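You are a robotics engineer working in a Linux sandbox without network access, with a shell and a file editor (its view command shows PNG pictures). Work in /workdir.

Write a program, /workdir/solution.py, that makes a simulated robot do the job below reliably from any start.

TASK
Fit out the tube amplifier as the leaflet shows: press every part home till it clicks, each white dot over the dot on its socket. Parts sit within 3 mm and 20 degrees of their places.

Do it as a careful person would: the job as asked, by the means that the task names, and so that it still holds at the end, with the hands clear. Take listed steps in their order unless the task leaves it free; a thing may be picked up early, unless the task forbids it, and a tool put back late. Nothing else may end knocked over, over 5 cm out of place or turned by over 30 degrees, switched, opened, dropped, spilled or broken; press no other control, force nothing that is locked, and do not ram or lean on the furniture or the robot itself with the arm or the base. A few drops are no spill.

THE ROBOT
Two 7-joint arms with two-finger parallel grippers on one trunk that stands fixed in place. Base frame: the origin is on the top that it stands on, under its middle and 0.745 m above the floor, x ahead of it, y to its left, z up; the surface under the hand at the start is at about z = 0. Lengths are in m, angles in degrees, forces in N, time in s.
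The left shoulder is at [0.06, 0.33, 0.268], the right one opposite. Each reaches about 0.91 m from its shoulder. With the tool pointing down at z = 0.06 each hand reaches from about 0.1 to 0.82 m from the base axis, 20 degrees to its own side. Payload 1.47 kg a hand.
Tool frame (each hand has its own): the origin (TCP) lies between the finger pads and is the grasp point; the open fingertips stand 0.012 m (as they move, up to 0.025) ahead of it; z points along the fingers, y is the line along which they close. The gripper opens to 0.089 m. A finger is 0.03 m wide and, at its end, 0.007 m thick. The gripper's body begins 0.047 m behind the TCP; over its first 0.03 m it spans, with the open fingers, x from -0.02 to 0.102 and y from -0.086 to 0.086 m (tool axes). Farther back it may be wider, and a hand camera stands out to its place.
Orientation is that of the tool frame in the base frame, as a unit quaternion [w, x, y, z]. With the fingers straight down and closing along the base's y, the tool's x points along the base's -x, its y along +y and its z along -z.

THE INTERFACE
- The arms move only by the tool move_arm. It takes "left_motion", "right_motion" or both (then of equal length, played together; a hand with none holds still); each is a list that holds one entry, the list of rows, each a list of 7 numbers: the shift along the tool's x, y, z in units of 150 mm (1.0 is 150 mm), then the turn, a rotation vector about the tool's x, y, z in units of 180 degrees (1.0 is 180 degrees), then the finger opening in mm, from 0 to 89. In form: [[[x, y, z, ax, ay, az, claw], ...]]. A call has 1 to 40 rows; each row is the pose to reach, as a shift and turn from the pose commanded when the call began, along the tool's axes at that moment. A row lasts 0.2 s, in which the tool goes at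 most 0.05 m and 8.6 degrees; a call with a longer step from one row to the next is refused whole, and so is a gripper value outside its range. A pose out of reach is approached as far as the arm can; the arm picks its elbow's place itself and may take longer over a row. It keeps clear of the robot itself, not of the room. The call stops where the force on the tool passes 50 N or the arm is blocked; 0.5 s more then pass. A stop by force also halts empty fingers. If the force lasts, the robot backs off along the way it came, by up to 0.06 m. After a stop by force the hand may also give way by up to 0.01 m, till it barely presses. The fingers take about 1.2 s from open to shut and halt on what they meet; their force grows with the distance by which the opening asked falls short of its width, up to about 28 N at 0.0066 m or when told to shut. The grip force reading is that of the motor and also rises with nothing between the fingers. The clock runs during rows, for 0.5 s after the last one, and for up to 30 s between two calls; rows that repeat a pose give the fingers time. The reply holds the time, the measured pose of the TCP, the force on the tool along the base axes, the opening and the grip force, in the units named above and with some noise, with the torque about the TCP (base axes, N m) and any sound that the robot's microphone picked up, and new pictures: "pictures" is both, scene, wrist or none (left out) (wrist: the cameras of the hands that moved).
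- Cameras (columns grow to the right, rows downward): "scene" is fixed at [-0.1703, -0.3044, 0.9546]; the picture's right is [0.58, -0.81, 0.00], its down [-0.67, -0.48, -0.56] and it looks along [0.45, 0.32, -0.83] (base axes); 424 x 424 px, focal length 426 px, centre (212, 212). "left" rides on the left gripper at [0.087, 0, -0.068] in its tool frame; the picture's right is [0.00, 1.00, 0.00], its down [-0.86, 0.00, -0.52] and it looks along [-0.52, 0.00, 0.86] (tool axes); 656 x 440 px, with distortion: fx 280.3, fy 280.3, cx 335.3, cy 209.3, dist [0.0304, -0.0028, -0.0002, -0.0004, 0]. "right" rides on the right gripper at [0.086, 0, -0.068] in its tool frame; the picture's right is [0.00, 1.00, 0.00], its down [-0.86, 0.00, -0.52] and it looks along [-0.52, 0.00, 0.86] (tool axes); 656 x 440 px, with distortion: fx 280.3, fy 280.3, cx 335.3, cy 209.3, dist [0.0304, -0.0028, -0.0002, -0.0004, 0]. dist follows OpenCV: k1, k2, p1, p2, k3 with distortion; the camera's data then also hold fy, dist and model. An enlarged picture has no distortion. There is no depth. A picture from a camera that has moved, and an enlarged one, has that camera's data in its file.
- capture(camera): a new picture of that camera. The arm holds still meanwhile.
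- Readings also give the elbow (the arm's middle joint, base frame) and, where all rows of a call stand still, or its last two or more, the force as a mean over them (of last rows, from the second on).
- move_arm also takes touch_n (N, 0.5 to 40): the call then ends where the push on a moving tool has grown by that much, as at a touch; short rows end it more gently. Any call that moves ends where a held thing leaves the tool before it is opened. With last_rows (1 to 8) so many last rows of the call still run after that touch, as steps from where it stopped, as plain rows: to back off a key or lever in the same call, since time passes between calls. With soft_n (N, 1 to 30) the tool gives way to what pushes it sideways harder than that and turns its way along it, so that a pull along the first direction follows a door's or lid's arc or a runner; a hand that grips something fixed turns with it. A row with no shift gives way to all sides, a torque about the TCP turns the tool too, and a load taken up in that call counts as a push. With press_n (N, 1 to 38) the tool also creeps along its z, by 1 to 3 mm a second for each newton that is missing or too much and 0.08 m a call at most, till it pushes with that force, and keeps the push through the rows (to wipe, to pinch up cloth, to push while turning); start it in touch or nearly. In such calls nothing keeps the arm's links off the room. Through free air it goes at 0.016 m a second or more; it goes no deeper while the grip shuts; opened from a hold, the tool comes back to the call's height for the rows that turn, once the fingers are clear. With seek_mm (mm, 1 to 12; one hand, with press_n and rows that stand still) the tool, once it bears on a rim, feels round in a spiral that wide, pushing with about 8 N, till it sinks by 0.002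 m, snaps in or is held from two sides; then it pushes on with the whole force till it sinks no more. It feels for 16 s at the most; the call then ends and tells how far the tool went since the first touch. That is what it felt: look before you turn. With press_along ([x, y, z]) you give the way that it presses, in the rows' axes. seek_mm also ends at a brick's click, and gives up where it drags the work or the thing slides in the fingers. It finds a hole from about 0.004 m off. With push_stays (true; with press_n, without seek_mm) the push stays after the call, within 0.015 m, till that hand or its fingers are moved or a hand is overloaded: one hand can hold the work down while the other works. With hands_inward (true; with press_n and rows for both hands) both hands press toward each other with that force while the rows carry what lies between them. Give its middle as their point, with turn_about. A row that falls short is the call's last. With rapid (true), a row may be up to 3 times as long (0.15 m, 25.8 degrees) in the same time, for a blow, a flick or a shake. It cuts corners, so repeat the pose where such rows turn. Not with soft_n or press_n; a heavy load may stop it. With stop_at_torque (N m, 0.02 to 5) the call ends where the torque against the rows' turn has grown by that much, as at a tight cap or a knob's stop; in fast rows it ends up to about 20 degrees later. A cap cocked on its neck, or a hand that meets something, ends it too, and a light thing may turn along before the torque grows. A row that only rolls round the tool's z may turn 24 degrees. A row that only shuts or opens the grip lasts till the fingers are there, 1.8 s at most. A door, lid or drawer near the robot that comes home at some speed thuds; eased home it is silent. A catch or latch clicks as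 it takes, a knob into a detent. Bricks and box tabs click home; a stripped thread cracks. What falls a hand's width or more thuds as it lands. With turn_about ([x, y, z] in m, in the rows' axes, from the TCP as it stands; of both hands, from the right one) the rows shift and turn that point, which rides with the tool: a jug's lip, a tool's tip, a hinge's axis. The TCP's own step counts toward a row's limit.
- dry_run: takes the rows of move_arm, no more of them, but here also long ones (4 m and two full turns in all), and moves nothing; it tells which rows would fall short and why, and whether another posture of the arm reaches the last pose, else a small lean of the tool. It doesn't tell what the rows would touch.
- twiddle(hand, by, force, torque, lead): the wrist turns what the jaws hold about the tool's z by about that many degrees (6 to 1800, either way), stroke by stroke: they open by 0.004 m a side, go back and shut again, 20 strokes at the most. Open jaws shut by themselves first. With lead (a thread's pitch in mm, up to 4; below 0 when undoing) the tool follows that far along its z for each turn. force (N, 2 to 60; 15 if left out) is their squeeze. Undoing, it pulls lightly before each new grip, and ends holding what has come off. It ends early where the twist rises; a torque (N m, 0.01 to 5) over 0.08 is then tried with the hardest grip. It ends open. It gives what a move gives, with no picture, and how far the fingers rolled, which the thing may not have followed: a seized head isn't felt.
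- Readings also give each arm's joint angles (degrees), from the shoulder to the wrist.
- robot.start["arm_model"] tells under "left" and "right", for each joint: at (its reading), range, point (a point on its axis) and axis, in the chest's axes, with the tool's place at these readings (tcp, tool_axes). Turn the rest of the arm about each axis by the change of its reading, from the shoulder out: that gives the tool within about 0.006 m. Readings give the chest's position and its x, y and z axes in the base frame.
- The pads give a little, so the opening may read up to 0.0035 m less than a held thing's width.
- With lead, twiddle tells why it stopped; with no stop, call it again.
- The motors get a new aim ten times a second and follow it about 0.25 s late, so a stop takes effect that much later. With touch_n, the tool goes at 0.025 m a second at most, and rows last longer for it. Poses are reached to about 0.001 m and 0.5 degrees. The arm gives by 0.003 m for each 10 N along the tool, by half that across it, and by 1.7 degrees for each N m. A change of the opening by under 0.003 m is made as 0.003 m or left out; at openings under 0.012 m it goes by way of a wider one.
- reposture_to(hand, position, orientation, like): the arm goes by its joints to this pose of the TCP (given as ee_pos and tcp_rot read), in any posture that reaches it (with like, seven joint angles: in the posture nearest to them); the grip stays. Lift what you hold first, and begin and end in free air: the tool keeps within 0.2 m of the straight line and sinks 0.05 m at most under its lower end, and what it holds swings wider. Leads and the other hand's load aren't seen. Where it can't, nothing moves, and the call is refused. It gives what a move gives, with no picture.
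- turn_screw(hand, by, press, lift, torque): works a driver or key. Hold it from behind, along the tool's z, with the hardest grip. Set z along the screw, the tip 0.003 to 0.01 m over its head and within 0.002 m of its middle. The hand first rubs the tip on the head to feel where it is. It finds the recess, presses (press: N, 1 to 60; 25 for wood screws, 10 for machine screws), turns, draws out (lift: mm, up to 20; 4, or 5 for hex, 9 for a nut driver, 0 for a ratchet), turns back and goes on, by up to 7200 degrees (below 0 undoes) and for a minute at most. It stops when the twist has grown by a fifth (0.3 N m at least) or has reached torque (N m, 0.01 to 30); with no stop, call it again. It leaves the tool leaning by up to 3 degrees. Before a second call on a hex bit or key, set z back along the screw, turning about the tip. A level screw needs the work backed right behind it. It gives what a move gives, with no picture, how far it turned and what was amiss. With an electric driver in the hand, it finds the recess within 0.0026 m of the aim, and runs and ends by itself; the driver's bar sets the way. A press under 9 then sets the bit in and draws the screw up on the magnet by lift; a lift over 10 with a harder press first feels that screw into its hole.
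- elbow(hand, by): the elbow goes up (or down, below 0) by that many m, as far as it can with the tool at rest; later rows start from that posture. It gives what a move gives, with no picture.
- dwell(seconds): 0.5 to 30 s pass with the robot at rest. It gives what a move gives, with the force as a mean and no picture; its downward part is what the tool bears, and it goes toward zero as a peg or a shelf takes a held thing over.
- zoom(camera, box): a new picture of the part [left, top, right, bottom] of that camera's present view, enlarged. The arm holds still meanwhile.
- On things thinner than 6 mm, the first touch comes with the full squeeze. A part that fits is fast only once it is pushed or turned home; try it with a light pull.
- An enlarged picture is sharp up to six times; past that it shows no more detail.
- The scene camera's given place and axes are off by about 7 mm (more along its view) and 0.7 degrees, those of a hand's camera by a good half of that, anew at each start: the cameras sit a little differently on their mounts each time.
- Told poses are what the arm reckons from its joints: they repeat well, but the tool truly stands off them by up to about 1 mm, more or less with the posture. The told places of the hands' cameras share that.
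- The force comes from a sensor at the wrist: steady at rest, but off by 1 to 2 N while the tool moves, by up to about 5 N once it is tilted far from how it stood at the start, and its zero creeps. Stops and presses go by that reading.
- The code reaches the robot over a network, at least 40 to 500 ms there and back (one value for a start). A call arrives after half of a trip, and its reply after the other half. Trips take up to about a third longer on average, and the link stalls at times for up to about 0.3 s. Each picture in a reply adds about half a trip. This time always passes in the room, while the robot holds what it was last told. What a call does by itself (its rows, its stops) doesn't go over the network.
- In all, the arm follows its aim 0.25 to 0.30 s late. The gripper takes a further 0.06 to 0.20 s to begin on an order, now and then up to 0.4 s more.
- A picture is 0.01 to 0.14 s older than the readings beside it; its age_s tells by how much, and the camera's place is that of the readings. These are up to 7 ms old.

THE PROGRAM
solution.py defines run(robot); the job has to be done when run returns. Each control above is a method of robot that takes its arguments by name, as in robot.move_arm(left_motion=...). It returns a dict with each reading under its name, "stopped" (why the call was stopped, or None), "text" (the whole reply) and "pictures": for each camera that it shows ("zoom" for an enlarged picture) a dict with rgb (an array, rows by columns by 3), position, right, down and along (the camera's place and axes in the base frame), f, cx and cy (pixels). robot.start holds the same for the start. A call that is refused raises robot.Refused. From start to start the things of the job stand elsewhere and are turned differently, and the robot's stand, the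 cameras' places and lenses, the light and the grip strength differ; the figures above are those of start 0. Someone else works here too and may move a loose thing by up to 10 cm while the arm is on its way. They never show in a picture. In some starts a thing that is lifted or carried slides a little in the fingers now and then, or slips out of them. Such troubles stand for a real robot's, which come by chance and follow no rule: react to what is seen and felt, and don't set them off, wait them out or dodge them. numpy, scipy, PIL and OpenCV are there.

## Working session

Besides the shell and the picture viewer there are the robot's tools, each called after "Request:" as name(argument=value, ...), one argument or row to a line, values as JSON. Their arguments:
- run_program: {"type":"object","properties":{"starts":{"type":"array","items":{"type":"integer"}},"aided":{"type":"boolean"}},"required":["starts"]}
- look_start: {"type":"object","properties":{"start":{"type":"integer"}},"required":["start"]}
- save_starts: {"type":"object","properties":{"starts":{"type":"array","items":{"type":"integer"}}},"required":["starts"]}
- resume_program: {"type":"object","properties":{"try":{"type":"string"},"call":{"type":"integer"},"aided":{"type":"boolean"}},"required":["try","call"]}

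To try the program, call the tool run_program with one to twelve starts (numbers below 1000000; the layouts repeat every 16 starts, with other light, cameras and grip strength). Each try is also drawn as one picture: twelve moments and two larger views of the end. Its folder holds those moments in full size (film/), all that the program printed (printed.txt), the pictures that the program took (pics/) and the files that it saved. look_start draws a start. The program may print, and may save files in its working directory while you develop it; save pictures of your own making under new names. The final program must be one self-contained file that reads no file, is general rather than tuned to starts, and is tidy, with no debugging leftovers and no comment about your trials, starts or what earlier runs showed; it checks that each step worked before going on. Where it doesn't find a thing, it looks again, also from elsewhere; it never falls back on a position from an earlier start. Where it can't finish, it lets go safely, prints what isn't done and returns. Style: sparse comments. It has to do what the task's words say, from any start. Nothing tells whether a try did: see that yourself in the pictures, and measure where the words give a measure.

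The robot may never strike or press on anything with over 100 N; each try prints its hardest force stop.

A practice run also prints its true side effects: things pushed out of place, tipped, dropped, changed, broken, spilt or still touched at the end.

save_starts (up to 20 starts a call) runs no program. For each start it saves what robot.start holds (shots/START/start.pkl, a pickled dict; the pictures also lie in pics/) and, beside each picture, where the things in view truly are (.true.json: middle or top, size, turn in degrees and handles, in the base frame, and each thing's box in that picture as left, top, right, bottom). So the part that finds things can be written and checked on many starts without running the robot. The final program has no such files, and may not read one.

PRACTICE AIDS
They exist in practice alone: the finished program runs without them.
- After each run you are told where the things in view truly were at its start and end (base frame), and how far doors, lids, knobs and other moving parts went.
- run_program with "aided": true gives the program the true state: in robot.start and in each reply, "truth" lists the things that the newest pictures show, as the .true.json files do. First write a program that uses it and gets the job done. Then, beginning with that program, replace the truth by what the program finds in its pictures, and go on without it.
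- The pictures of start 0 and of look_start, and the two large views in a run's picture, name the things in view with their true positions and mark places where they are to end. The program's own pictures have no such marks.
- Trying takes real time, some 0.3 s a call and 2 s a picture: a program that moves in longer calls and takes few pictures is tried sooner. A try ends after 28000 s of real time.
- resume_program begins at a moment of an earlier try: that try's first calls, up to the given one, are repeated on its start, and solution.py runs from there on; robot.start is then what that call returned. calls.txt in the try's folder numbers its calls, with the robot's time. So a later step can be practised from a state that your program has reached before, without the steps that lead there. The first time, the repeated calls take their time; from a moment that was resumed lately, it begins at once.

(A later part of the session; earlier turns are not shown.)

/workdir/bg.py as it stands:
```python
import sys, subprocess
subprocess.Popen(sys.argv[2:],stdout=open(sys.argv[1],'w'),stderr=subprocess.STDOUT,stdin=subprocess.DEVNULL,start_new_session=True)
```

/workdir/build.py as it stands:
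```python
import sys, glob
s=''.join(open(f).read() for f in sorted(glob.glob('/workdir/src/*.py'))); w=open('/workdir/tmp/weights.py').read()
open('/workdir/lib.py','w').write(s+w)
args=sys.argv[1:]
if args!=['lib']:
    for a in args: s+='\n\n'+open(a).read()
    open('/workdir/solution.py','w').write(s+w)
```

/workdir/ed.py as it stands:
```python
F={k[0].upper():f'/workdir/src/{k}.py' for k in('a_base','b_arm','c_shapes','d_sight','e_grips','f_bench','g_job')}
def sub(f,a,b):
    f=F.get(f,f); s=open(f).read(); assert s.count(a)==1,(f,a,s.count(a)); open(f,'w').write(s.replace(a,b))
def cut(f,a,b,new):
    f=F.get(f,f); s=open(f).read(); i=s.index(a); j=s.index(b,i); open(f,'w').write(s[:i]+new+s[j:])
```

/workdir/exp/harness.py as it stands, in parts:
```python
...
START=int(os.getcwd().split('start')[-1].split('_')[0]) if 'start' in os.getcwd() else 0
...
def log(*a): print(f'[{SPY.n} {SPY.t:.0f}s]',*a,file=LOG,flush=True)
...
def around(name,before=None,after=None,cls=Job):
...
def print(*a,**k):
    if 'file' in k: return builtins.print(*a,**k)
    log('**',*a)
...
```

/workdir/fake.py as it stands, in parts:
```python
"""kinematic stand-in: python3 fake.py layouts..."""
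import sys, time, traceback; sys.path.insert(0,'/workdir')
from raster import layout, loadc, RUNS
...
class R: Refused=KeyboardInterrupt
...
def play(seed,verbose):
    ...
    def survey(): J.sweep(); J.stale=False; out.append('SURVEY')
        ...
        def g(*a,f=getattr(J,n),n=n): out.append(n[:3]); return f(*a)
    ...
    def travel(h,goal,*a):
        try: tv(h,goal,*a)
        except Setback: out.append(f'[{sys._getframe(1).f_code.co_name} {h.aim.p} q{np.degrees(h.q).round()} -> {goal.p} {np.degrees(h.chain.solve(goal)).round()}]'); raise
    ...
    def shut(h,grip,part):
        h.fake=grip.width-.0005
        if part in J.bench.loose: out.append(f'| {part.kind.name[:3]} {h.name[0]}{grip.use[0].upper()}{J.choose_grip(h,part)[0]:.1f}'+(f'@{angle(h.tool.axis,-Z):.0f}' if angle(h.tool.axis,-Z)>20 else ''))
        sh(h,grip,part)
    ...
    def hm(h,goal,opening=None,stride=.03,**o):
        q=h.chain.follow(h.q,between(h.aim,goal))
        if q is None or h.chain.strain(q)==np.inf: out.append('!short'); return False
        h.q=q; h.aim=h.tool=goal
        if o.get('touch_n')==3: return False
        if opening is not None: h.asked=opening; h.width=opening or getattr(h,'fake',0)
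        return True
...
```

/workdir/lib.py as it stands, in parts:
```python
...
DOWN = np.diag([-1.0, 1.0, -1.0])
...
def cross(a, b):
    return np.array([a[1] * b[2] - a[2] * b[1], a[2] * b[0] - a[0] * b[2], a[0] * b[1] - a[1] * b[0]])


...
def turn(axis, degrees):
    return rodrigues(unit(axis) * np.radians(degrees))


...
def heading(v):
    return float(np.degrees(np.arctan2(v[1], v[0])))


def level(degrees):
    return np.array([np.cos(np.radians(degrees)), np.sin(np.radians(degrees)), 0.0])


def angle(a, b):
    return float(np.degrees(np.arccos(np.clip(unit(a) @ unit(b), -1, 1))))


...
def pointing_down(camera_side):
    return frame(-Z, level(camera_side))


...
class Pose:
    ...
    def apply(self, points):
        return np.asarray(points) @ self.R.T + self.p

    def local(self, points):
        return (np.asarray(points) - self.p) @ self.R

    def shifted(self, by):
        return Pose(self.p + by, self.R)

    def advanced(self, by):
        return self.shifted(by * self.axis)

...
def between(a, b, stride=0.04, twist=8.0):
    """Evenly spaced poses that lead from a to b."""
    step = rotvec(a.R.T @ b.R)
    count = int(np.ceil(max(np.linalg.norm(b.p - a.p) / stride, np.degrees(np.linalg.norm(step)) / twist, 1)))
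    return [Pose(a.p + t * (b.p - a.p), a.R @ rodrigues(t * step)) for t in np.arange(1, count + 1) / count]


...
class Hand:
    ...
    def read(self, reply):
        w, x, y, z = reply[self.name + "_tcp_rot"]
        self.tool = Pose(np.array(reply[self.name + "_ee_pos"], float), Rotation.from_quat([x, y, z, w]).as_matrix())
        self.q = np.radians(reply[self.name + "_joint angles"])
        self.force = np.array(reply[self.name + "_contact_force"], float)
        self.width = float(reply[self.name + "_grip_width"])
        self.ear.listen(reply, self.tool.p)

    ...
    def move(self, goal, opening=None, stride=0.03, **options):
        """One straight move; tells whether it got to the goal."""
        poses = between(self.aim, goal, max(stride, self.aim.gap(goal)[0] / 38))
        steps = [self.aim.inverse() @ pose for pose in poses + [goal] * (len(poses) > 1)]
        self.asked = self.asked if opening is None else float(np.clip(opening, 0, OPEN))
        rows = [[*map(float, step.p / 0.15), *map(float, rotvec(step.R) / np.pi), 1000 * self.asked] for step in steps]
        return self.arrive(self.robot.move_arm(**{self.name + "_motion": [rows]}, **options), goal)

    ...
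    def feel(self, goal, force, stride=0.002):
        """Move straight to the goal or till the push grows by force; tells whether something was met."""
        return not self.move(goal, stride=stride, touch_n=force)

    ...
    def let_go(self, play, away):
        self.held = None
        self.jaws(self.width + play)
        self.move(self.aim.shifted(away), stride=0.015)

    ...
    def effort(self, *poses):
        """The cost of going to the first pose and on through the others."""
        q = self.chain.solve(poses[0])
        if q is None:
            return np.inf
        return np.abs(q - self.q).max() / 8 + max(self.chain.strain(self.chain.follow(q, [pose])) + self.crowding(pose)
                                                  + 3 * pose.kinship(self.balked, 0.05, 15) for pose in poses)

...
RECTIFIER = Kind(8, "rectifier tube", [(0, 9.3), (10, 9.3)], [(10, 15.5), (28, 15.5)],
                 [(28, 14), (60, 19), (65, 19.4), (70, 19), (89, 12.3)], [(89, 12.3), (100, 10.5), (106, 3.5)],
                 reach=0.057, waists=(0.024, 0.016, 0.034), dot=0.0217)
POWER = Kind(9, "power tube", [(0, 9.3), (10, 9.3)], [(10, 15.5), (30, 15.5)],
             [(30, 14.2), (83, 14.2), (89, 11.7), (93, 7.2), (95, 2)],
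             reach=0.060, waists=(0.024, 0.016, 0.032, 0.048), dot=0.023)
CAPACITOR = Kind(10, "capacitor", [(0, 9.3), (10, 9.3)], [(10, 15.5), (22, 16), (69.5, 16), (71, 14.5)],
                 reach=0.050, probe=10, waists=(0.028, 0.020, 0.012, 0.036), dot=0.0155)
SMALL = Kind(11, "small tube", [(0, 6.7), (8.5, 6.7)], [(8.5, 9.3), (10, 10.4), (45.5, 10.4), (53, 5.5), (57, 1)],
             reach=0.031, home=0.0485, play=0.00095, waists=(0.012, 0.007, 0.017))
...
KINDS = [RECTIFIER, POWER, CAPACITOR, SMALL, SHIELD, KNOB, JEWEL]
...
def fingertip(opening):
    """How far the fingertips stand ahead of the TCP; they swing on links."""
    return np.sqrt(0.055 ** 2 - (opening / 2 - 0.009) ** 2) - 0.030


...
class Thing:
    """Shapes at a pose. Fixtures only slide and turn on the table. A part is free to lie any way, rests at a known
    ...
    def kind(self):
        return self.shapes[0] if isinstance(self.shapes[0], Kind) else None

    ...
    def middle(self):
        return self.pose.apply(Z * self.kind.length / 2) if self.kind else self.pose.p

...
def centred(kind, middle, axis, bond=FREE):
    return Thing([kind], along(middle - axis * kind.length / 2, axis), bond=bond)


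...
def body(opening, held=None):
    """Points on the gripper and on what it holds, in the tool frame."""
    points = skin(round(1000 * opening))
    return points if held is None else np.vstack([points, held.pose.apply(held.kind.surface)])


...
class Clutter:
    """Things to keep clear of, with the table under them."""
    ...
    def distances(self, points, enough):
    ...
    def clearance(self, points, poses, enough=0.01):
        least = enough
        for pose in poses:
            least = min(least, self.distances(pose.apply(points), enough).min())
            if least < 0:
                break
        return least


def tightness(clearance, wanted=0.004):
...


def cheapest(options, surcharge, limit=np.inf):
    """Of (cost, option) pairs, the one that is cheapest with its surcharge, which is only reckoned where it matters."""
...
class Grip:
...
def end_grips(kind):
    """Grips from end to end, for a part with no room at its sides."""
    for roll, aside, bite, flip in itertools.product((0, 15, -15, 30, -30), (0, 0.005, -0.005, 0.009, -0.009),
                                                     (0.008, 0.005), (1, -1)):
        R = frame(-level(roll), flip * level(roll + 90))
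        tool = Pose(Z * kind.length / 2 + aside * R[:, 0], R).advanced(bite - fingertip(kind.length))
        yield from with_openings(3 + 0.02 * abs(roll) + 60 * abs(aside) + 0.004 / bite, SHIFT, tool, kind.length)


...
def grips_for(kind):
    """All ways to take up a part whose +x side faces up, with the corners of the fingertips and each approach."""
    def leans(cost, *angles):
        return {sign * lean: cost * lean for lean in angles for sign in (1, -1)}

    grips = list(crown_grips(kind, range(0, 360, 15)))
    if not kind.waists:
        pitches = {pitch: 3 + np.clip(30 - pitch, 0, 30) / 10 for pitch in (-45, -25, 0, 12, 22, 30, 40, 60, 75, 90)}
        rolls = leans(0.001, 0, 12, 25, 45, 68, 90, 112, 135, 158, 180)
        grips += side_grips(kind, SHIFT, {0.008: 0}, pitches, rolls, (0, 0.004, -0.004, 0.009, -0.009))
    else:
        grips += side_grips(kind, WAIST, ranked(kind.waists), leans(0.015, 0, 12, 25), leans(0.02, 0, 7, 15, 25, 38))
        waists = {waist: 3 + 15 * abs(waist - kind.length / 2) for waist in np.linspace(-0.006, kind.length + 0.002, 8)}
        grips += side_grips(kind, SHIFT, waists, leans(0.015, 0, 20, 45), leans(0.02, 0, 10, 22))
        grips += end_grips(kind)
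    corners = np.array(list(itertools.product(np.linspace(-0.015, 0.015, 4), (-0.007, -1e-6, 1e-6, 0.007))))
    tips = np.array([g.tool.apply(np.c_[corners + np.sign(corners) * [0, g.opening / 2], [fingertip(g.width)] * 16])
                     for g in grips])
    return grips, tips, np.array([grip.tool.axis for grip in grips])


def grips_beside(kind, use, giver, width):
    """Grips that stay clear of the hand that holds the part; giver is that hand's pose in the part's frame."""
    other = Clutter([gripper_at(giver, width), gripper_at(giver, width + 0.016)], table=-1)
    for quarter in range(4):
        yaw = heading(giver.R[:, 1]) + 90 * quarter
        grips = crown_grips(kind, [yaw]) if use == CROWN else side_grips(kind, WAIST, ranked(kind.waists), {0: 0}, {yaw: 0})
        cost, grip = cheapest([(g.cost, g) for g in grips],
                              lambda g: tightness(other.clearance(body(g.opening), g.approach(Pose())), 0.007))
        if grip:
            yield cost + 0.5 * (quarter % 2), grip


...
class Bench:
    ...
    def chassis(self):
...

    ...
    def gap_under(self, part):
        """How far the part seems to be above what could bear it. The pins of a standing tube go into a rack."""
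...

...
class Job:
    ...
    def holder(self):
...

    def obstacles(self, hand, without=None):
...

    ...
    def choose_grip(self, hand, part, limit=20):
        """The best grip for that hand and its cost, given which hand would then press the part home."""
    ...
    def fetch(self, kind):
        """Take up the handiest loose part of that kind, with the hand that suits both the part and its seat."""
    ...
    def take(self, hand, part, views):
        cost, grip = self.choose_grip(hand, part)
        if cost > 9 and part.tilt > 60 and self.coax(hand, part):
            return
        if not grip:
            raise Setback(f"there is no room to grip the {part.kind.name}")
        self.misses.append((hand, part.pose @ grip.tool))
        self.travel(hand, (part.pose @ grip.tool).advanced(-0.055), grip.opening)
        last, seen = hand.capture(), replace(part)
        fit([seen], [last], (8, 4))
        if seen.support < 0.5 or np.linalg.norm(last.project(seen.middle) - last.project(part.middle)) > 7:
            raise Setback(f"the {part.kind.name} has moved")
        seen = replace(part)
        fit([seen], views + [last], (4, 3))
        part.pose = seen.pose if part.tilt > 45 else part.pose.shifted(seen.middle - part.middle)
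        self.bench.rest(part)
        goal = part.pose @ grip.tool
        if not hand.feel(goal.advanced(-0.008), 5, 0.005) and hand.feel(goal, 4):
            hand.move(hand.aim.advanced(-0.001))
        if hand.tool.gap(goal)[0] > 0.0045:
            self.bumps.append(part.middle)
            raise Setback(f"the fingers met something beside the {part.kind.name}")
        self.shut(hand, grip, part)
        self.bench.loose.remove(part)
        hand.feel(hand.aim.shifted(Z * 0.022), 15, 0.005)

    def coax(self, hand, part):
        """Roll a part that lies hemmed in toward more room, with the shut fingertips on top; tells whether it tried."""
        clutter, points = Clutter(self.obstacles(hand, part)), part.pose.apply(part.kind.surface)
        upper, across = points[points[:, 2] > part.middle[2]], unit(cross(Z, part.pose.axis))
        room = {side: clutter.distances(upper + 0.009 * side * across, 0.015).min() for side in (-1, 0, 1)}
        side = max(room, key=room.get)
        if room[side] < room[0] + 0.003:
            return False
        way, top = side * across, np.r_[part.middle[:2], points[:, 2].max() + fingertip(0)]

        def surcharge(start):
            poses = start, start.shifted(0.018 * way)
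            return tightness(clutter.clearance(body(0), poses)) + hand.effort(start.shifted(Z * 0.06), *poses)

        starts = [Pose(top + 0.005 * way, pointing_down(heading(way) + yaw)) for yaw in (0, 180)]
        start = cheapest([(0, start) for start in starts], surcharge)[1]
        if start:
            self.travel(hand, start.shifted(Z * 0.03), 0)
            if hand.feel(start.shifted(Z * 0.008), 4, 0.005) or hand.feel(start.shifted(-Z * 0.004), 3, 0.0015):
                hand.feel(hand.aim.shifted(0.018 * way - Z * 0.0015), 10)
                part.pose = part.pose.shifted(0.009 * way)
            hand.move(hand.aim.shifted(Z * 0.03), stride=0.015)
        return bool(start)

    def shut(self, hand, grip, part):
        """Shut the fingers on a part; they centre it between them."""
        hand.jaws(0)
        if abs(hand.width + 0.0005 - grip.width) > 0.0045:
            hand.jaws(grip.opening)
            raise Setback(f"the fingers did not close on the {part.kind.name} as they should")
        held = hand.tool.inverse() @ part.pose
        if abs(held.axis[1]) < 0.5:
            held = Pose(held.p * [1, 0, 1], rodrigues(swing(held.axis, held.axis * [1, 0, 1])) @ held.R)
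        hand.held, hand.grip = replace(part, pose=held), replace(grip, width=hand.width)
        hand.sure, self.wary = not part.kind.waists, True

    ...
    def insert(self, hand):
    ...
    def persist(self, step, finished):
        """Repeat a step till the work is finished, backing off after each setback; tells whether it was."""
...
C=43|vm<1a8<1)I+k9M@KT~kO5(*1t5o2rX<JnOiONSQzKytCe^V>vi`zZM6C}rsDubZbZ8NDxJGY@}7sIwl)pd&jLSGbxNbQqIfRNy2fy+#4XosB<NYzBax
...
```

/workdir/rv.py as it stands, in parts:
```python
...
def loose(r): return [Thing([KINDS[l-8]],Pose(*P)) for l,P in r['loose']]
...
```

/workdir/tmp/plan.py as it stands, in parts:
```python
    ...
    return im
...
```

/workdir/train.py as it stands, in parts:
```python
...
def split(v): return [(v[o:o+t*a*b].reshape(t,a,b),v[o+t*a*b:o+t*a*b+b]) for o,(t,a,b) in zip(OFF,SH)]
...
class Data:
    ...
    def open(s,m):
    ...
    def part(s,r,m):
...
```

```bash
cd /workdir; export OMP_NUM_THREADS=1; cat > tmp/e2.py <<'E'
import sys; sys.path.insert(0,'/workdir')
from ed import *
cut('G','    def coax(self, hand, part):','    def shut(self, hand, grip, part):','''    def coax(self, hand, part, limit):
        """Move a part that is hemmed in to where a grip costs less than limit; tells whether it found a way to try."""
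        bench, lie, options = self.bench, part.pose, []
        clutter, points = Clutter(self.obstacles(hand, part)), lie.apply(part.kind.surface)
        upper = points[points[:, 2] > points[:, 2].min() + 0.003]
        room = min(0, clutter.distances(upper, 0.01).min()) - 0.002
        for line, quarter in itertools.product((lie.axis, bench.chassis.pose.R[:, 0]), range(4)):
            way = level(heading(line) + 90 * quarter)
            for far in (0.008, 0.016, 0.028, 0.045, 0.065, 0.09, 0.12, 0.15):
                if (clutter.clearance(upper, between(Pose(), Pose(far * way), 0.01)) < room
                        or bench.gap_under(replace(part, pose=lie.shifted(far * way))) > 0.004):
                    break
                options += [(cost + 20 * far, (tuple(far * way), *stroke)) for cost, *stroke in strokes(part, way, far)]

        @functools.cache
        def afterwards(shift):
            part.pose = lie.shifted(shift)
            return self.choose_grip(hand, part, limit)[0]

        def surcharge(option):
            shift, start, step, _ = option
            cost, path = afterwards(shift), between(start.shifted(step), start, 0.015) + [start.shifted(step)]
            if cost < limit:
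                cost += tightness(clutter.clearance(body(0), path + [path[-1].advanced(-0.03), start.advanced(-0.03)]))
            return cost + hand.effort(start.advanced(-0.06), start, path[-1]) if cost < limit else cost

        choice, part.pose = cheapest(options, surcharge, limit)[1], lie
        if choice:
            _, start, step, following = choice
            self.travel(hand, start.advanced(-0.045), 0)
            if not hand.feel(start.advanced(-0.012), 4, 0.005):
                hand.feel(start, 3, 0.0015)
            hand.feel(hand.aim.shifted(step), 10, 0.004)
            part.pose = lie.shifted(following * (hand.tool.p - start.p) * [1, 1, 0])
            hand.move(hand.aim.advanced(-0.045), stride=0.015)
        return bool(choice)

''')
sub('G','if cost > 9 and part.tilt > 60 and self.coax(hand, part):','if cost > 9 and self.coax(hand, part, cost):')
sub('E','''def grips_beside(''','''def strokes(part, way, far):
    """Ways to move a part with the shut fingertips: shoving it from behind, or rolling it from on top.
    Each has its cost, where the tool starts, its step, and how much of that the part follows."""
    points = part.pose.apply(part.kind.surface)
    behind = part.middle + (((points - part.middle) @ way).min() - 0.017) * way
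    for yaw, lean, aside, bite in itertools.product((90, -90), (0, 15, -15, 28, -28), (0, 0.006, -0.006, 0.011, -0.011),
                                                    (0.005, 0.001)):
        R = turn(way, lean) @ pointing_down(heading(way) + yaw)
        start = Pose(behind + aside * R[:, 0], R).advanced(bite - fingertip(0))
        yield 1 + 0.02 * abs(lean) + 60 * abs(aside) + 0.001 / bite, start, (far + 0.008) * way, 0.85
    if part.tilt > 60 and abs(way @ part.pose.axis) < 0.3 and far < 0.03:
        top = np.r_[part.middle[:2], points[:, 2].max() + fingertip(0) - 0.004]
        for yaw in (0, 180):
            yield 80 * far, Pose(top + 0.005 * way, pointing_down(heading(way) + yaw)), 0.018 * way - Z * 0.0015, 0.4


def grips_beside(''')
sub('E','''        least = enough
        for pose in poses:
            least = min(least, self.distances(pose.apply(points), enough).min())
            if least < 0:
                break
''','''        least = enough
        for pose in poses:
            least = min(least, self.distances(pose.apply(points), enough).min())
            if least < -0.006:
                break
''')
sub('E','leans(0.015, 0, 20, 45), leans(0.02, 0, 10, 22))','leans(0.015, 0, 20, 45), leans(0.02, 0, 10, 22, 31))')
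sub('E','(0, 0.005, -0.005, 0.009, -0.009),\n                                                     (0.008, 0.005)','(0, 0.005, -0.005, 0.01, -0.01),\n                                                     (0.008, 0.005)')
E
python3 tmp/e2.py; python3 build.py lib; python3 - <<'E'
from ed import *
sub('fake.py',"        if o.get('touch_n')==3: return False\n","        if o.get('touch_n')==3 and stride<.0012: return False\n")
E
python3 bg.py tmp/fk1.log python3 fake.py 24v 8v; timeout 570 python3 fake.py 32v 30v; cat tmp/fk1.log
```

```text
32 d[   6. -230.] C[303. -70.]-4 15 cpu 396 [('kno', [488, -8, 8]), ('pil', [115, 520, 9])] SURVEY | rec rW1.4@25 pas >l6.7 | pow lC0.1 >l2.0 | pow rW0.8 pas >l2.0 | pow lW0.9 pas >r2.0 | pow lW2.5@25 pas >r3.0 | cap lW0.8 pas >r2.8 | cap rW1.9 pas >l3.1 | sma lW1.4 pas >r2.0 | sma lW1.4 pas >r2.0 coa | sma lS8.1@22 set t90 | sma rW1.6 pas >l3.0 | shi rW1.2 pas >l2.0 | shi rW0.8 pas >l2.0 | shi lW1.2 pas >r3.0 | kno lC0.2 >l2.0 | kno rS4.4 set t0 | kno rC0.1 >r2.0 coa **there is no room to grip the knob coa **there is no room to grip the knob coa **there is no room to grip the knob coa **there is no room to grip the knob coa **there is no room to grip the knob coa **there is no room to grip the knob coa **there is no room to grip the knob coa gh).min())
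                       ~~~~~~~~~~~~~~^^^^^^^^^^^^^^^^^^^^^^^^^^^^
  File "/workdir/lib.py", line 1019, in distances
    least[near] = np.minimum(least[near], shape.distance(pose.local(points[near])))
                                                         ~~~~~~~~~~^^^^^^^^^^^^^^
  File "/workdir/lib.py", line 100, in local
    def local(self, points):
    
  File "/workdir/fake.py", line 24, in <lambda>
    import signal; signal.signal(signal.SIGALRM,lambda *a:1/0); signal.alarm(400)
                                                          ~^~
ZeroDivisionError: division by zero

30 d[-54. -34.] C[268.  10.]-180 15 cpu 151 [('sma', [124, -417, 10]), ('shi', [372, -162, 24])] SURVEY | rec rW0.8 pas pas pas >l3.0 | pow lW0.8 pas >r2.0 | pow lW0.7 pas >r2.0 | pow lW0.8 pas >r2.0 | pow lW1.8 pas >r3.0 | cap lW3.2 pas >r2.8 | cap rS4.2 set t90 | cap lW1.8 pas >r3.3 | sma rW1.5 pas >l2.0 | sma rW1.1 pas >l2.0 coa **there is no room to grip the small tube coa **there is no room to grip the small tube coa **there is no room to grip the small tube **no loose small tube is in sight [sweep [ 0.24 -0.44  0.22] q[-52. -63.   0. 165.  20.  75. -87.] -> [ 0.19 -0.46  0.22] [-34. -93.   0. 175.  -8.  81.  27.]] SURVEY **no loose small tube is in sight [sweep [0.21 0.44 0.3 ] q[-61. -66.   0. 153.  19.  93. -90.] -> [0.19 0.48 0.3 ] [-41. -79.   0. 160.  -6.  81.  19.]] SURVEY **no loose small tube is in sight [sweep [ 0.26 -0.44  0.26] q[-48. -61.   0. 159.  19.  79. -81.] -> [ 0.16 -0.46  0.26] [-46. -94.   0. 168.  -4.  87.  13.]] SURVEY **no loose small tube is in sight SURVEY **no loose small tube is in sight [sweep [ 0.22 -0.42  0.3 ] q[-57. -68.   0. 154.  19.  93. -86.] -> [ 0.17 -0.49  0.3 ] [-52. -82.   0. 160.  -3.  82.   8.]] SURVEY **no loose small tube is in sight SURVEY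 | shi lW0.8 pas >r2.0 | shi lW1.0 pas >r3.0 | kno lC2.8 >l2.6 | kno rS7.6@30 set t0 | kno rC0.2 >r2.0 | kno rS5.4@30 set t0 | kno rC0.2 >r3.0 | pil rC2.2 >r3.0
24 d[ 4. 50.] C[210.  16.]-3 17 cpu 133 [] SURVEY | rec rW1.6 pas pas pas >l3.0 | pow lC0.1 >l2.0 | pow lW1.8 pas >r2.0 | pow lW1.4 pas >r2.0 coa coa | pow rS17.5@31 set t90 | pow lW1.1 pas >r3.0 | cap lW0.8 pas >r2.4 | cap lS4.5 set t90 | cap rW0.8 pas >l3.3 | sma lW1.4 pas >r2.0 | sma rW2.2 pas >l2.0 | sma rW2.4 pas >l3.0 | shi rW0.8 pas >l2.0 | shi rW1.2 pas >l2.0 | shi rW1.8 pas >l3.0 | kno lC3.1 >l2.0 | kno rS7.6@30 set t0 | kno rC0.1 >r2.1 | kno rS7.6@30 set t0 | kno rC0.1 >r3.0 | pil lS5.0 set t0 | pil lC0.2 >l3.0
8  17 cpu 99 [] SURVEY | rec lW1.2@28 pas pas pas >r3.0 | pow rC0.1 >r2.0 | pow lW0.8 pas >r2.0 | pow lW1.1 pas >r2.0 coa | pow rW7.1@28 pas >l3.0 | cap rW0.8 pas >l2.8 | cap lW1.0@25 pas >r3.3 | sma rW2.3 pas >l2.0 | sma rS4.9 set t90 | sma rW1.4 pas >l2.0 | sma rS20.0@22 set t90 | sma lW1.0 pas >r3.0 | shi rW1.2 pas >l2.0 | shi rW1.5 pas >l2.0 | shi rW4.0@25 pas >l3.0 | kno rS4.7 set t0 | kno rC0.1 >r2.0 | kno rS7.6@30 set t0 | kno rC0.1 >r2.0 | kno rS7.6@30 set t0 | kno rC0.1 >r3.0 | pil rC3.6 >r3.0
```

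```bash
cd /workdir; export OMP_NUM_THREADS=1; python3 - <<'E'
from ed import *
sub('E','''    for yaw, lean, aside, bite in itertools.product((90, -90), (0, 15, -15, 28, -28), (0, 0.006, -0.006, 0.011, -0.011),
                                                    (0.005, 0.001)):
        R = turn(way, lean) @ pointing_down(heading(way) + yaw)
        start = Pose(behind + aside * R[:, 0], R).advanced(bite - fingertip(0))
        yield 1 + 0.02 * abs(lean) + 60 * abs(aside) + 0.001 / bite, start, (far + 0.008) * way, 0.85
''','''    sides = [(yaw, aside) for yaw in (90, -90) for aside in (0, 0.006, -0.006, 0.011, -0.011)] + [(0, 0), (180, 0)]
    for (yaw, aside), lean, bite in itertools.product(sides, (0, 15, -15, 28, -28), (0.005, 0.001)):
        R = turn(way, lean) @ pointing_down(heading(way) + yaw)
        start = Pose(behind + aside * R[:, 0], R).advanced(bite - fingertip(0))
        cost = 1 + (yaw % 180 == 0) + 0.02 * abs(lean) + 60 * abs(aside) + 0.001 / bite
        yield cost, start, (far + 0.008) * way, 0.85
''')
E
cat > exp/stage.py <<'E'
CAP=3300
STAGE={160:(SMALL,.03,25),173:(SMALL,-.02,-25),163:(POWER,.02,0),171:(POWER,0,0),187:(RECTIFIER,.0,0)}.get(START)
def stage(J,kind,x,ang):
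    B=J.bench; J.survey(); cg=J.choose_grip; C=B.chassis.pose; who=J.hands[C.apply([0,.2,0])[1]<C.p[1]]
    J.choose_grip=lambda h,p,l=20:(l,None) if p.tilt<45 or h is not who else cg(h,p,l)
    J.persist(lambda:J.fetch(kind),J.holder); del J.choose_grip
    hand=J.holder(); held=hand.held; out=C.R[:,1]; cl=Clutter(J.obstacles(hand)); opts=[]
    flat=min((turn(Y,a) for a in range(-40,41)),key=lambda R:abs(angle(DOWN@R@held.pose.axis,Z)-90))
    for flip,lean,gap,up in itertools.product((0,180),(0,15,25,35),np.arange(.002,.05,.004),(.001,.005,.01)):
        R=DOWN@flat; ax=level(heading(C.R[:,0])+ang+flip); R=turn(ax,lean*np.sign(cross(ax,Z)@out))@turn(Z,heading(ax)-heading(R@held.pose.axis))@R
        m=C.apply([x,.105+kind.radius+gap+abs(np.sin(np.radians(ang)))*kind.length/2,kind.radius+up]); opts.append((100*gap+300*up,Pose(m-R@held.middle,R)))
    c,goal=cheapest(opts,lambda g:np.inf if cl.clearance(np.vstack([body(hand.width+.008),body(hand.width,held)]),[g,g.shifted(Z*.03)])<.0005 else hand.effort(g,g.shifted(Z*.2)))
    log('staging',c); J.travel(hand,goal.shifted(Z*.03)); hand.feel(goal,4,.003); part=Thing([kind],hand.tool@held.pose); hand.let_go(.008,-.06*hand.aim.axis); B.loose.append(part)
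    far=(part.pose.apply(kind.surface)@out).max()-part.middle@out if not ang else kind.radius+.004
    opts=[(0,Pose((part.middle+(far+.014)*out)*[1,1,0]+Z*.016,turn(cross(Z,out),25)@pointing_down(heading(out)+f)).advanced(-fingertip(0))) for f in (90,-90)]
    s=cheapest(opts,lambda g:hand.effort(g,g.shifted(Z*.2)))[1]; J.travel(hand,s.shifted(Z*.04),0); hand.feel(s,4,.004)
    gap=C.local(part.pose.apply(kind.surface))[:,1].min()-.105; hand.feel(hand.aim.shifted(-out*(gap+.008)),2.5,.001); log('staged',gap,C.local(hand.tool.p)*1000); hand.move(hand.aim.advanced(-.06),stride=.015)
    part.pose=part.pose.shifted(-out*gap); J.misses=[]
_fa=Job.fit_all
def fit_all(J,kind):
    if STAGE and kind is RECTIFIER:
        try: stage(J,*STAGE)
        except Exception: log('** staging failed',traceback.format_exc()[-400:])
    _fa(J,kind)
Job.fit_all=fit_all
_strokes=strokes
around('coax',None,lambda J,r,hand,part,*a:log('    coaxed',r,(part.middle*1000).round(),'lean',round(angle(hand.tool.axis,-Z))))
E
python3 build.py exp/harness.py exp/stage.py; cat > tmp/st.py <<'E'
import sys; sys.path.insert(0,'/workdir')
import fake, lib, re
from fake import *
src=open('/workdir/exp/stage.py').read().split("_strokes=")[0]
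lib.log=lambda *a:print(*a); lib.traceback=traceback; fa=Job.fit_all
for n in map(int,sys.argv[1:]):
    lib.START=n; Job.fit_all=fa; exec(src,lib.__dict__); lib.KINDS_=KINDS; fake.KINDS=[k for k in KINDS if k in(RECTIFIER,lib.STAGE[0])]; play(n%16,1)
E
python3 bg.py tmp/fk1.log python3 tmp/st.py 160 173; timeout 560 python3 tmp/st.py 163 171 187; cat tmp/fk1.log
```

```text
** staging failed Traceback (most recent call last):
  File "<string>", line 22, in fit_all
  File "<string>", line 4, in stage
TypeError: list indices must be integers or slices, not numpy.bool

3  5 cpu 13 [('cap', [377, 433, 27]), ('cap', [293, 289, 27]), ('sma', [319, -316, 21]), ('shi', [395, -62, 19])] SURVEY | rec lW2.3 pas pas pas >r3.0 | pow lC0.1 >l2.1 | pow lW1.4 pas >r2.0 | pow lW1.2 pas >r2.0 | pow rW1.6@24 pas >l3.0
** staging failed Traceback (most recent call last):
  File "<string>", line 22, in fit_all
  File "<string>", line 4, in stage
TypeError: list indices must be integers or slices, not numpy.bool

11  5 cpu 16 [('cap', [328, 500, 27]), ('cap', [324, 404, 26]), ('sma', [407, -250, 20]), ('shi', [297, -221, 24])] SURVEY | rec lW1.1 pas pas pas >r3.0 | pow lC0.1 >l2.0 | pow lW1.6 pas >r2.0 | pow lW2.6 pas >r2.0 | pow lW4.8@27 pas >r3.0
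** staging failed Traceback (most recent call last):
  File "<string>", line 22, in fit_all
  File "<string>", line 4, in stage
TypeError: list indices must be integers or slices, not numpy.bool

11  1 cpu 2 [('pow', [245, 365, 25]), ('pow', [228, 455, 26]), ('pow', [370, 372, 60]), ('pow', [414, 237, 15])] SURVEY | rec lW1.1 pas pas pas >r3.0
** staging failed Traceback (most recent call last):
  File "<string>", line 22, in fit_all
  File "<string>", line 4, in stage
TypeError: list indices must be integers or slices, not numpy.bool

0  4 cpu 17 [('pow', [420, 554, 60]), ('pow', [370, 578, 24]), ('pow', [420, 421, 60]), ('pow', [262, 341, 26])] SURVEY | rec lW1.4 pas pas pas >r3.0 | sma rW1.5 pas >l2.0 | sma rW1.4 pas >l2.2 | sma rW3.2 pas >l3.1
** staging failed Traceback (most recent call last):
  File "<string>", line 22, in fit_all
  File "<string>", line 4, in stage
TypeError: list indices must be integers or slices, not numpy.bool

13  4 cpu 10 [('pow', [420, 505, 60]), ('pow', [578, 433, 16]), ('pow', [388, 258, 22]), ('pow', [420, 306, 60])] SURVEY | rec lW1.2 pas pas pas >r3.0 | sma rW1.3 pas >l2.0 | sma rW3.0 pas >l2.0 | sma rS4.9 set t90 | sma rW1.4 pas >l3.0
```

```bash
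cd /workdir; export OMP_NUM_THREADS=1; sed -i 's/J.hands\[C.apply(\[0,.2,0\])\[1\]<C.p\[1\]\]/J.hands[int(C.apply([0,.2,0])[1]<C.p[1])]/' exp/stage.py; python3 bg.py tmp/fk1.log python3 tmp/st.py 160 173; timeout 560 python3 tmp/st.py 163 171 187 | cut -c1-500; cat tmp/fk1.log | cut -c1-500; grep -c pass_over runs/037*/log.txt | tr '\n' ' '
```

```text
staging inf
** staging failed Traceback (most recent call last):
  File "<string>", line 22, in fit_all
  File "<string>", line 13, in stage
AttributeError: 'NoneType' object has no attribute 'shifted'

3  5 cpu 15 [('cap', [377, 433, 27]), ('cap', [293, 289, 27]), ('sma', [319, -316, 21]), ('shi', [395, -62, 19])] SURVEY | pow lW1.2 set t90 | rec lW2.3 pas pas pas >r3.0 | pow lC0.1 >l2.1 | pow rW0.9 pas >l2.0 | pow lW1.4 pas >r2.0 | pow rW1.6@24 pas >l3.0
staging inf
** staging failed Traceback (most recent call last):
  File "<string>", line 22, in fit_all
  File "<string>", line 13, in stage
AttributeError: 'NoneType' object has no attribute 'shifted'

11  5 cpu 19 [('cap', [328, 500, 27]), ('cap', [324, 404, 26]), ('sma', [407, -250, 20]), ('shi', [297, -221, 24])] SURVEY | pow lW1.6 set t90 | rec lW1.1 pas pas pas >r3.0 | pow lC0.1 >l2.0 | pow lW1.3 pas >r2.0 | pow lW2.6 pas >r2.0 | pow lW4.8@27 pas >r3.0
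staging inf
** staging failed Traceback (most recent call last):
  File "<string>", line 22, in fit_all
  File "<string>", line 13, in stage
AttributeError: 'NoneType' object has no attribute 'shifted'

11  1 cpu 3 [('pow', [245, 365, 25]), ('pow', [228, 455, 26]), ('pow', [370, 372, 60]), ('pow', [414, 237, 15])] SURVEY | rec lW1.1 pas pas pas >r3.0
staging 3.4534359855663626
staged 0.022333517274940137 [ 30.   153.76  37.99]
0  4 cpu 18 [('pow', [420, 554, 60]), ('pow', [370, 578, 24]), ('pow', [420, 421, 60]), ('pow', [262, 341, 26])] SURVEY | sma rW1.5 | rec lW1.4 pas pas pas >r3.0 | sma rW1.4 pas >l2.0 | sma rW2.9 pas >l2.2 | sma lS20.0@31 set t90 | sma lW1.6 pas >r2.9
staging 3.90856214177586
staged 0.0121264554787706 [-20.   151.97  37.99]
13  4 cpu 13 [('pow', [420, 505, 60]), ('pow', [578, 433, 16]), ('pow', [388, 258, 22]), ('pow', [420, 306, 60])] SURVEY | sma rW1.3 | rec lW1.2 pas pas pas >r3.0 | sma lW3.8@38 pas >r2.0 | sma lW3.2 pas >r2.0 | sma rS4.9 set t90 | sma rW1.4 pas >l2.9
runs/037_start144/log.txt:11 runs/037_start145/log.txt:12 runs/037_start146/log.txt:13 runs/037_start147/log.txt:12 runs/037_start148/log.txt:17 runs/037_start149/log.txt:15 runs/037_start151/log.txt:13 runs/037_start153/log.txt:13 runs/037_start155/log.txt:13 runs/037_start156/log.txt:16 runs/037_start157/log.txt:13 runs/037_start158/log.txt:16 
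```

```bash
cd /workdir; export OMP_NUM_THREADS=1; sed -i 's/who=J.hands\[int(C.apply(\[0,.2,0\])\[1\]<C.p\[1\])\]/who=J.hands[1]/; s/(.001,.005,.01))/(.001,.005,.011,.018))/; s/163:(POWER,.02,0),171:(POWER,0,0),187:(RECTIFIER,.0,0)/163:(POWER,.04,0),171:(POWER,0.01,0),187:(POWER,.055,0)/' exp/stage.py; timeout 560 python3 tmp/st.py 163 171 187 | cut -c1-500
```

```text
staging inf
** staging failed Traceback (most recent call last):
  File "<string>", line 22, in fit_all
  File "<string>", line 13, in stage
AttributeError: 'NoneType' object has no attribute 'shifted'

3  5 cpu 17 [('cap', [377, 433, 27]), ('cap', [293, 289, 27]), ('sma', [319, -316, 21]), ('shi', [395, -62, 19])] SURVEY | pow rW1.6@24 set t90 | rec lW2.3 pas pas pas >r3.0 | pow lC0.1 >l2.1 | pow lW0.8 pas >r2.0 | pow lW1.2 pas >r2.0 | pow lW1.4 pas >r3.0
staging 13.286550159789694
** staging failed Traceback (most recent call last):
  File "<string>", line 22, in fit_all
  File "<string>", line 16, in stage
AttributeError: 'NoneType' object has no attribute 'shifted'

11  5 cpu 26 [('cap', [328, 500, 27]), ('cap', [324, 404, 26]), ('sma', [407, -250, 20]), ('shi', [297, -221, 24])] SURVEY | pow rW3.1 | rec lW1.1 pas pas pas >r3.0 | pow lC0.1 >l2.0 | pow lW1.6 pas >r2.0 | pow lW4.0 pas >r2.0 | pow lW4.8@27 pas >r3.0
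staging 9.852708484824845
** staging failed Traceback (most recent call last):
  File "<string>", line 22, in fit_all
  File "<string>", line 16, in stage
AttributeError: 'NoneType' object has no attribute 'shifted'

11  5 cpu 21 [('cap', [328, 500, 27]), ('cap', [324, 404, 26]), ('sma', [407, -250, 20]), ('shi', [297, -221, 24])] SURVEY | pow rW3.1 | rec lW1.1 pas pas pas >r3.0 | pow lC0.1 >l2.0 | pow lW5.3 pas >r2.0 | pow lW1.6 pas >r2.0 | pow lW4.8@27 pas >r3.0
```

```bash
cd /workdir; export OMP_NUM_THREADS=1; python3 - <<'E'
from ed import *
f='exp/stage.py'
sub(f,"J.choose_grip=lambda h,p,l=20:(l,None) if p.tilt<45 or h is not who else cg(h,p,l)","""cg=J.choose_grip; it=min((p for p in B.loose if p.kind is kind and p.tilt>45),key=lambda p:np.linalg.norm(p.middle-C.apply([.2,.12,0]))).middle
    J.choose_grip=lambda h,p,l=20:(l,None) if p.tilt<45 or (h is not who if ang else np.linalg.norm(p.middle-it)>.03) else cg(h,p,l)""")
sub(f,"for flip,lean,gap,up in itertools.product((0,180),(0,15,25,35),np.arange(.002,.05,.004),(.001,.005,.011,.018)):","for flip,lean,gap,up,x0 in itertools.product((0,180),(0,15,25,35),np.arange(.002,.05,.004) if ang else (.002,),(.001,.005,.011),[x] if ang else np.arange(.08,.2,.01)):")
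sub(f,"m=C.apply([x,","m=C.apply([x0,")
sub(f,"opts.append((100*gap+300*up,","opts.append((100*gap+300*up+5*x0,")
sub(f,"    far=(part.pose","""    if not ang:
        way=-C.R[:,0]; far=C.local(part.middle)[0]-x; cl=Clutter(J.obstacles(hand,part))
        s,step,_=cheapest([(c,r) for c,*r in strokes(part,way,far)],lambda r:tightness(cl.clearance(body(0),between(r[0].shifted(r[1]),r[0],.015)+[r[0].shifted(r[1])]))+hand.effort(r[0].advanced(-.06),r[0],r[0].shifted(r[1])))[1]
        J.travel(hand,s.advanced(-.045),0); hand.feel(s,4,.004); hand.feel(hand.aim.shifted(step),10,.004); log('staged',far,C.local(hand.tool.p)*1000); hand.move(hand.aim.advanced(-.06),stride=.015)
        part.pose=part.pose.shifted(way*far); J.misses=[]; return
    far=(part.pose""")
sub(f,"163:(POWER,.04,0),171:(POWER,0.01,0),187:(POWER,.055,0)","163:(POWER,.03,0),171:(POWER,0.0,0),174:(POWER,.05,0)")
E
timeout 560 python3 tmp/st.py 163 171 174 | cut -c1-500
```

```text
staging 4.847383345232771
staged 0.09999999999999995 [ 86.5  133.28  43.55]
3  4 cpu 23 [('cap', [377, 433, 27]), ('cap', [293, 289, 27]), ('sma', [319, -316, 21]), ('shi', [395, -62, 19])] SURVEY | pow lW1.1 | rec lW2.3 pas pas pas >r3.0 | pow lC0.1 >l2.1 | pow lW1.4 pas >r2.0 | pow lW1.2 pas >r2.0 coa **there is no room to grip the power tube coa **there is no room to grip the power tube coa **there is no room to grip the power tube coa **there is no room to grip the power tube coa **there is no room to grip the power tube coa **there is no room to grip the power tube
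staging 1.3938715611553443
** staging failed Traceback (most recent call last):
  File "<string>", line 28, in fit_all
  File "<string>", line 17, in stage
TypeError: cannot unpack non-iterable NoneType object

11  5 cpu 20 [('cap', [328, 500, 27]), ('cap', [324, 404, 26]), ('sma', [407, -250, 20]), ('shi', [297, -221, 24])] SURVEY | pow lW2.6 | rec lW1.1 pas pas pas >r3.0 | pow lC0.1 >l2.0 | pow rW1.8 pas >l2.0 | pow lW1.6 pas >r2.0 | pow lW4.8@27 pas >r3.0
staging inf
** staging failed Traceback (most recent call last):
  File "<string>", line 28, in fit_all
  File "<string>", line 14, in stage
AttributeError: 'NoneType' object has no attribute 'shifted'

14  5 cpu 12 [('cap', [331, 483, 26]), ('cap', [343, 167, 16]), ('sma', [335, -83, 11]), ('shi', [313, -166, 24])] SURVEY | pow lW0.7 set t90 | rec rW1.9 pas pas pas >l3.0 | pow lW0.8 pas >r2.0 | pow rW0.8 pas >l2.0 | pow lW1.7 pas >r2.0 | pow lW1.8 pas >r3.0
```

```bash
cd /workdir; export OMP_NUM_THREADS=1; cat > tmp/co.py <<'E'
import sys; sys.path.insert(0,'/workdir'); sys.path.insert(0,'/workdir/tmp')
from plan import *
import plan; plan.shuffle=lambda *a:0
np.set_printoptions(precision=1,suppress=True,linewidth=170)
for k,x in ((3,.03),(11,0),(14,.0)):
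    J=bench(k); B=J.bench; C=B.chassis.pose; B.loose=[p for p in B.loose if p.kind is not RECTIFIER and p.kind is not POWER and not (k==14 and p.kind is CAPACITOR)]
    for s in B.seats[:4]: s.filled=True
    part=centred(POWER,C.apply([x,.105+.0155+.001,.0155]),C.R[:,0]); B.loose.append(part); lie=part.pose; print('layout',k,part.middle*1000)
    for h in J.hands:
        cl=Clutter(J.obstacles(h,part))
        for sgn in (1,-1):
            way=sgn*C.R[:,0]; out=[]
            for far in (.028,.065,.09,.12,.15):
                part.pose=lie; S=list(strokes(part,way,far))
                geo=[(c+tightness(cl.clearance(body(0),between(s.shifted(st),s,.015)+[s.shifted(st),s.advanced(-.03)])),s,st) for c,s,st,_ in S]; geo=[g for g in geo if g[0]<np.inf]
                best=min([c+h.effort(s.advanced(-.06),s,s.shifted(st)) for c,s,st in geo],default=np.inf)
                part.pose=lie.shifted(far*way); free=cl.distances(part.pose.apply(POWER.surface)+Z*.002,.01).min()
                out.append(f'{far}: n{len(geo)} s{best:.1f} g{J.choose_grip(h,part,25)[0]:.1f} f{free*1000:.0f}')
            print(' ',h.name,sgn,' | '.join(out),flush=True)
        part.pose=lie
E
timeout 560 python3 tmp/co.py
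```

```text
layout 3 [321.5 231.9  15.5]
  left 1 0.028: n10 sinf g25.0 f1 | 0.065: n5 sinf g25.0 f1 | 0.09: n5 sinf g5.5 f1 | 0.12: n5 sinf g4.6 f1 | 0.15: n5 sinf g1.8 f-10
  left -1 0.028: n16 s2.4 g25.0 f1 | 0.065: n6 s2.4 g25.0 f1 | 0.09: n5 s2.7 g25.0 f1 | 0.12: n5 sinf g25.0 f1 | 0.15: n5 sinf g5.2 f2
  right 1 0.028: n10 s2.7 g25.0 f1 | 0.065: n5 s2.7 g25.0 f1 | 0.09: n5 s2.7 g25.0 f1 | 0.12: n5 s3.7 g7.6 f1 | 0.15: n5 sinf g4.9 f-10
  right -1 0.028: n16 s3.1 g25.0 f1 | 0.065: n6 sinf g25.0 f1 | 0.09: n5 sinf g25.0 f1 | 0.12: n5 sinf g25.0 f1 | 0.15: n5 sinf g5.2 f2
layout 11 [231.9 229.5  15.5]
  left 1 0.028: n0 sinf g25.0 f1 | 0.065: n0 sinf g25.0 f1 | 0.09: n0 sinf g25.0 f1 | 0.12: n0 sinf g4.2 f1 | 0.15: n0 sinf g3.6 f1
  left -1 0.028: n15 s4.0 g25.0 f1 | 0.065: n15 sinf g25.0 f1 | 0.09: n13 sinf g25.0 f1 | 0.12: n0 sinf g5.7 f2 | 0.15: n0 sinf g2.3 f2
  right 1 0.028: n0 sinf g25.0 f1 | 0.065: n0 sinf g25.0 f1 | 0.09: n0 sinf g25.0 f1 | 0.12: n0 sinf g4.4 f1 | 0.15: n0 sinf g3.8 f1
  right -1 0.028: n15 s2.5 g25.0 f1 | 0.065: n15 s4.0 g25.0 f1 | 0.09: n13 s6.4 g25.0 f1 | 0.12: n0 sinf g8.6 f2 | 0.15: n0 sinf g5.8 f2
layout 14 [317.3 166.1  15.5]
  left 1 0.028: n15 s3.1 g25.0 f1 | 0.065: n15 s3.1 g25.0 f1 | 0.09: n15 s3.1 g25.0 f1 | 0.12: n15 s3.1 g7.6 f1 | 0.15: n15 s3.1 g7.5 f-3
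  left -1 0.028: n15 s2.4 g25.0 f1 | 0.065: n15 s2.4 g25.0 f1 | 0.09: n15 s2.4 g25.0 f1 | 0.12: n15 s2.8 g2.9 f2 | 0.15: n15 sinf g0.9 f2
  right 1 0.028: n15 s2.3 g25.0 f1 | 0.065: n15 s2.3 g25.0 f1 | 0.09: n15 s2.3 g25.0 f1 | 0.12: n15 s2.3 g6.5 f1 | 0.15: n15 s2.3 g6.0 f-3
  right -1 0.028: n15 s2.1 g25.0 f1 | 0.065: n15 s2.1 g25.0 f1 | 0.09: n15 s2.1 g25.0 f1 | 0.12: n15 s2.1 g2.9 f2 | 0.15: n15 s3.0 g1.0 f2
```

```bash
cd /workdir; export OMP_NUM_THREADS=1; python3 - <<'E'
from ed import *
cut('E','''        top = np.r_[part.middle[:2]''','''def grips_beside(''','''        for yaw, lean in itertools.product((0, 180), (0, 10, 20)):
            R = turn(cross(Z, way), lean) @ pointing_down(heading(way) + yaw)
            slope = turn(cross(Z, way), lean) @ way
            start = Pose(part.middle + 0.005 * slope, R).advanced(0.004 - part.kind.radius - fingertip(0))
            yield 80 * far + 0.05 * lean, start, 0.009 * (way + slope) - Z * 0.0015, 0.4


''')
sub('G','''            return self.choose_grip(hand, part, limit)[0]
''','''            return min(self.choose_grip(taker, part, limit)[0] for taker in self.hands)
''')
E
python3 build.py lib; cat > tmp/co.py <<'E'
import sys; sys.path.insert(0,'/workdir'); sys.path.insert(0,'/workdir/tmp')
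from plan import *
import plan; plan.shuffle=lambda *a:0
np.set_printoptions(precision=1,suppress=True,linewidth=170)
for k,x,kind in ((3,.03,POWER),(11,0,POWER),(11,0,RECTIFIER),(14,.0,RECTIFIER)):
    J=bench(k); B=J.bench; C=B.chassis.pose; B.loose=[p for p in B.loose if p.kind is not RECTIFIER and p.kind is not POWER and not (k==14 and p.kind is CAPACITOR)]
    for s in B.seats[:4]: s.filled=kind is POWER
    part=centred(kind,C.apply([x,.105+kind.radius+.001,kind.radius]),C.R[:,0]); B.loose.append(part); lie=part.pose; print('layout',k,kind.name,part.middle*1000)
    for h in J.hands:
        cl=Clutter(J.obstacles(h,part)); way=C.R[:,1]; out=[]
        for far in (0,.004,.008,.012,.016,.022,.028):
            part.pose=lie.shifted(far*way); S=[s for s in strokes(part,way,.01) if s[3]<.5]
            geo=[(c+tightness(cl.clearance(body(0),between(s.shifted(st),s,.015)+[s.shifted(st),s.advanced(-.03)])),s,st) for c,s,st,_ in S]; geo=[g for g in geo if g[0]<np.inf]
            best=min([c+h.effort(s.advanced(-.06),s,s.shifted(st)) for c,s,st in geo],default=np.inf)
            free=cl.distances(part.pose.apply(kind.surface)+Z*.002,.01).min(); c,g=J.choose_grip(h,part,25)
            out.append(f'{far}: n{len(geo)} s{best:.1f} g{c:.1f}'+(f'{g.use[0]}{g.width*1000:.0f}' if g else '')+f' f{free*1000:.0f}')
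        print(' ',h.name,' | '.join(out),flush=True)
E
timeout 560 python3 tmp/co.py
```

```text
layout 3 power tube [321.5 231.9  15.5]
  left 0: n0 sinf g25.0 f1 | 0.004: n0 sinf g25.0 f2 | 0.008: n0 sinf g25.0 f2 | 0.012: n0 sinf g25.0 f2 | 0.016: n0 sinf g25.0 f2 | 0.022: n0 sinf g25.0 f-2 | 0.028: n0 sinf g25.0 f-8
  right 0: n0 sinf g25.0 f1 | 0.004: n0 sinf g25.0 f2 | 0.008: n0 sinf g25.0 f2 | 0.012: n0 sinf g25.0 f2 | 0.016: n0 sinf g25.0 f2 | 0.022: n0 sinf g25.0 f-2 | 0.028: n0 sinf g25.0 f-8
layout 11 power tube [231.9 229.5  15.5]
  left 0: n3 sinf g25.0 f1 | 0.004: n4 sinf g12.3s19 f2 | 0.008: n4 sinf g10.5s19 f2 | 0.012: n4 sinf g11.5s19 f2 | 0.016: n4 sinf g12.2s19 f2 | 0.022: n4 sinf g11.5s19 f2 | 0.028: n4 sinf g25.0 f1
  right 0: n3 s2.9 g25.0 f1 | 0.004: n4 s2.4 g25.0 f2 | 0.008: n4 s2.4 g25.0 f2 | 0.012: n4 s2.4 g25.0 f2 | 0.016: n4 s2.4 g25.0 f2 | 0.022: n4 s2.4 g25.0 f2 | 0.028: n4 s2.4 g25.0 f1
layout 11 rectifier tube [231.7 233.4  19.4]
  left 0: n5 sinf g12.7s19 f1 | 0.004: n5 sinf g9.0s23 f2 | 0.008: n5 sinf g9.3s19 f2 | 0.012: n5 sinf g10.9s19 f2 | 0.016: n5 sinf g10.9s19 f2 | 0.022: n5 sinf g25.0 f1 | 0.028: n5 sinf g10.6s23 f-2
  right 0: n5 s2.4 g25.0 f1 | 0.004: n5 s2.4 g25.0 f2 | 0.008: n5 s2.4 g25.0 f2 | 0.012: n5 s2.4 g25.0 f2 | 0.016: n5 s2.4 g25.0 f2 | 0.022: n5 s2.4 g25.0 f1 | 0.028: n5 s2.4 g13.1s23 f-2
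layout 14 rectifier tube [317.2 170.   19.4]
  left 0: n5 s1.4 g12.0s19 f1 | 0.004: n5 s1.4 g4.1w31 f2 | 0.008: n5 s1.4 g4.1w31 f2 | 0.012: n5 s1.4 g4.0w31 f2 | 0.016: n5 s1.4 g3.1w31 f2 | 0.022: n5 s1.4 g3.2w31 f2 | 0.028: n5 s1.4 g9.8s19 f2
  right 0: n5 s1.0 g11.3s19 f1 | 0.004: n5 s1.0 g9.5s19 f2 | 0.008: n5 s1.0 g13.0s35 f2 | 0.012: n5 s1.0 g3.7w31 f2 | 0.016: n5 s1.0 g3.1w31 f2 | 0.022: n5 s1.0 g3.7w31 f2 | 0.028: n5 s1.0 g11.4s19 f2
```

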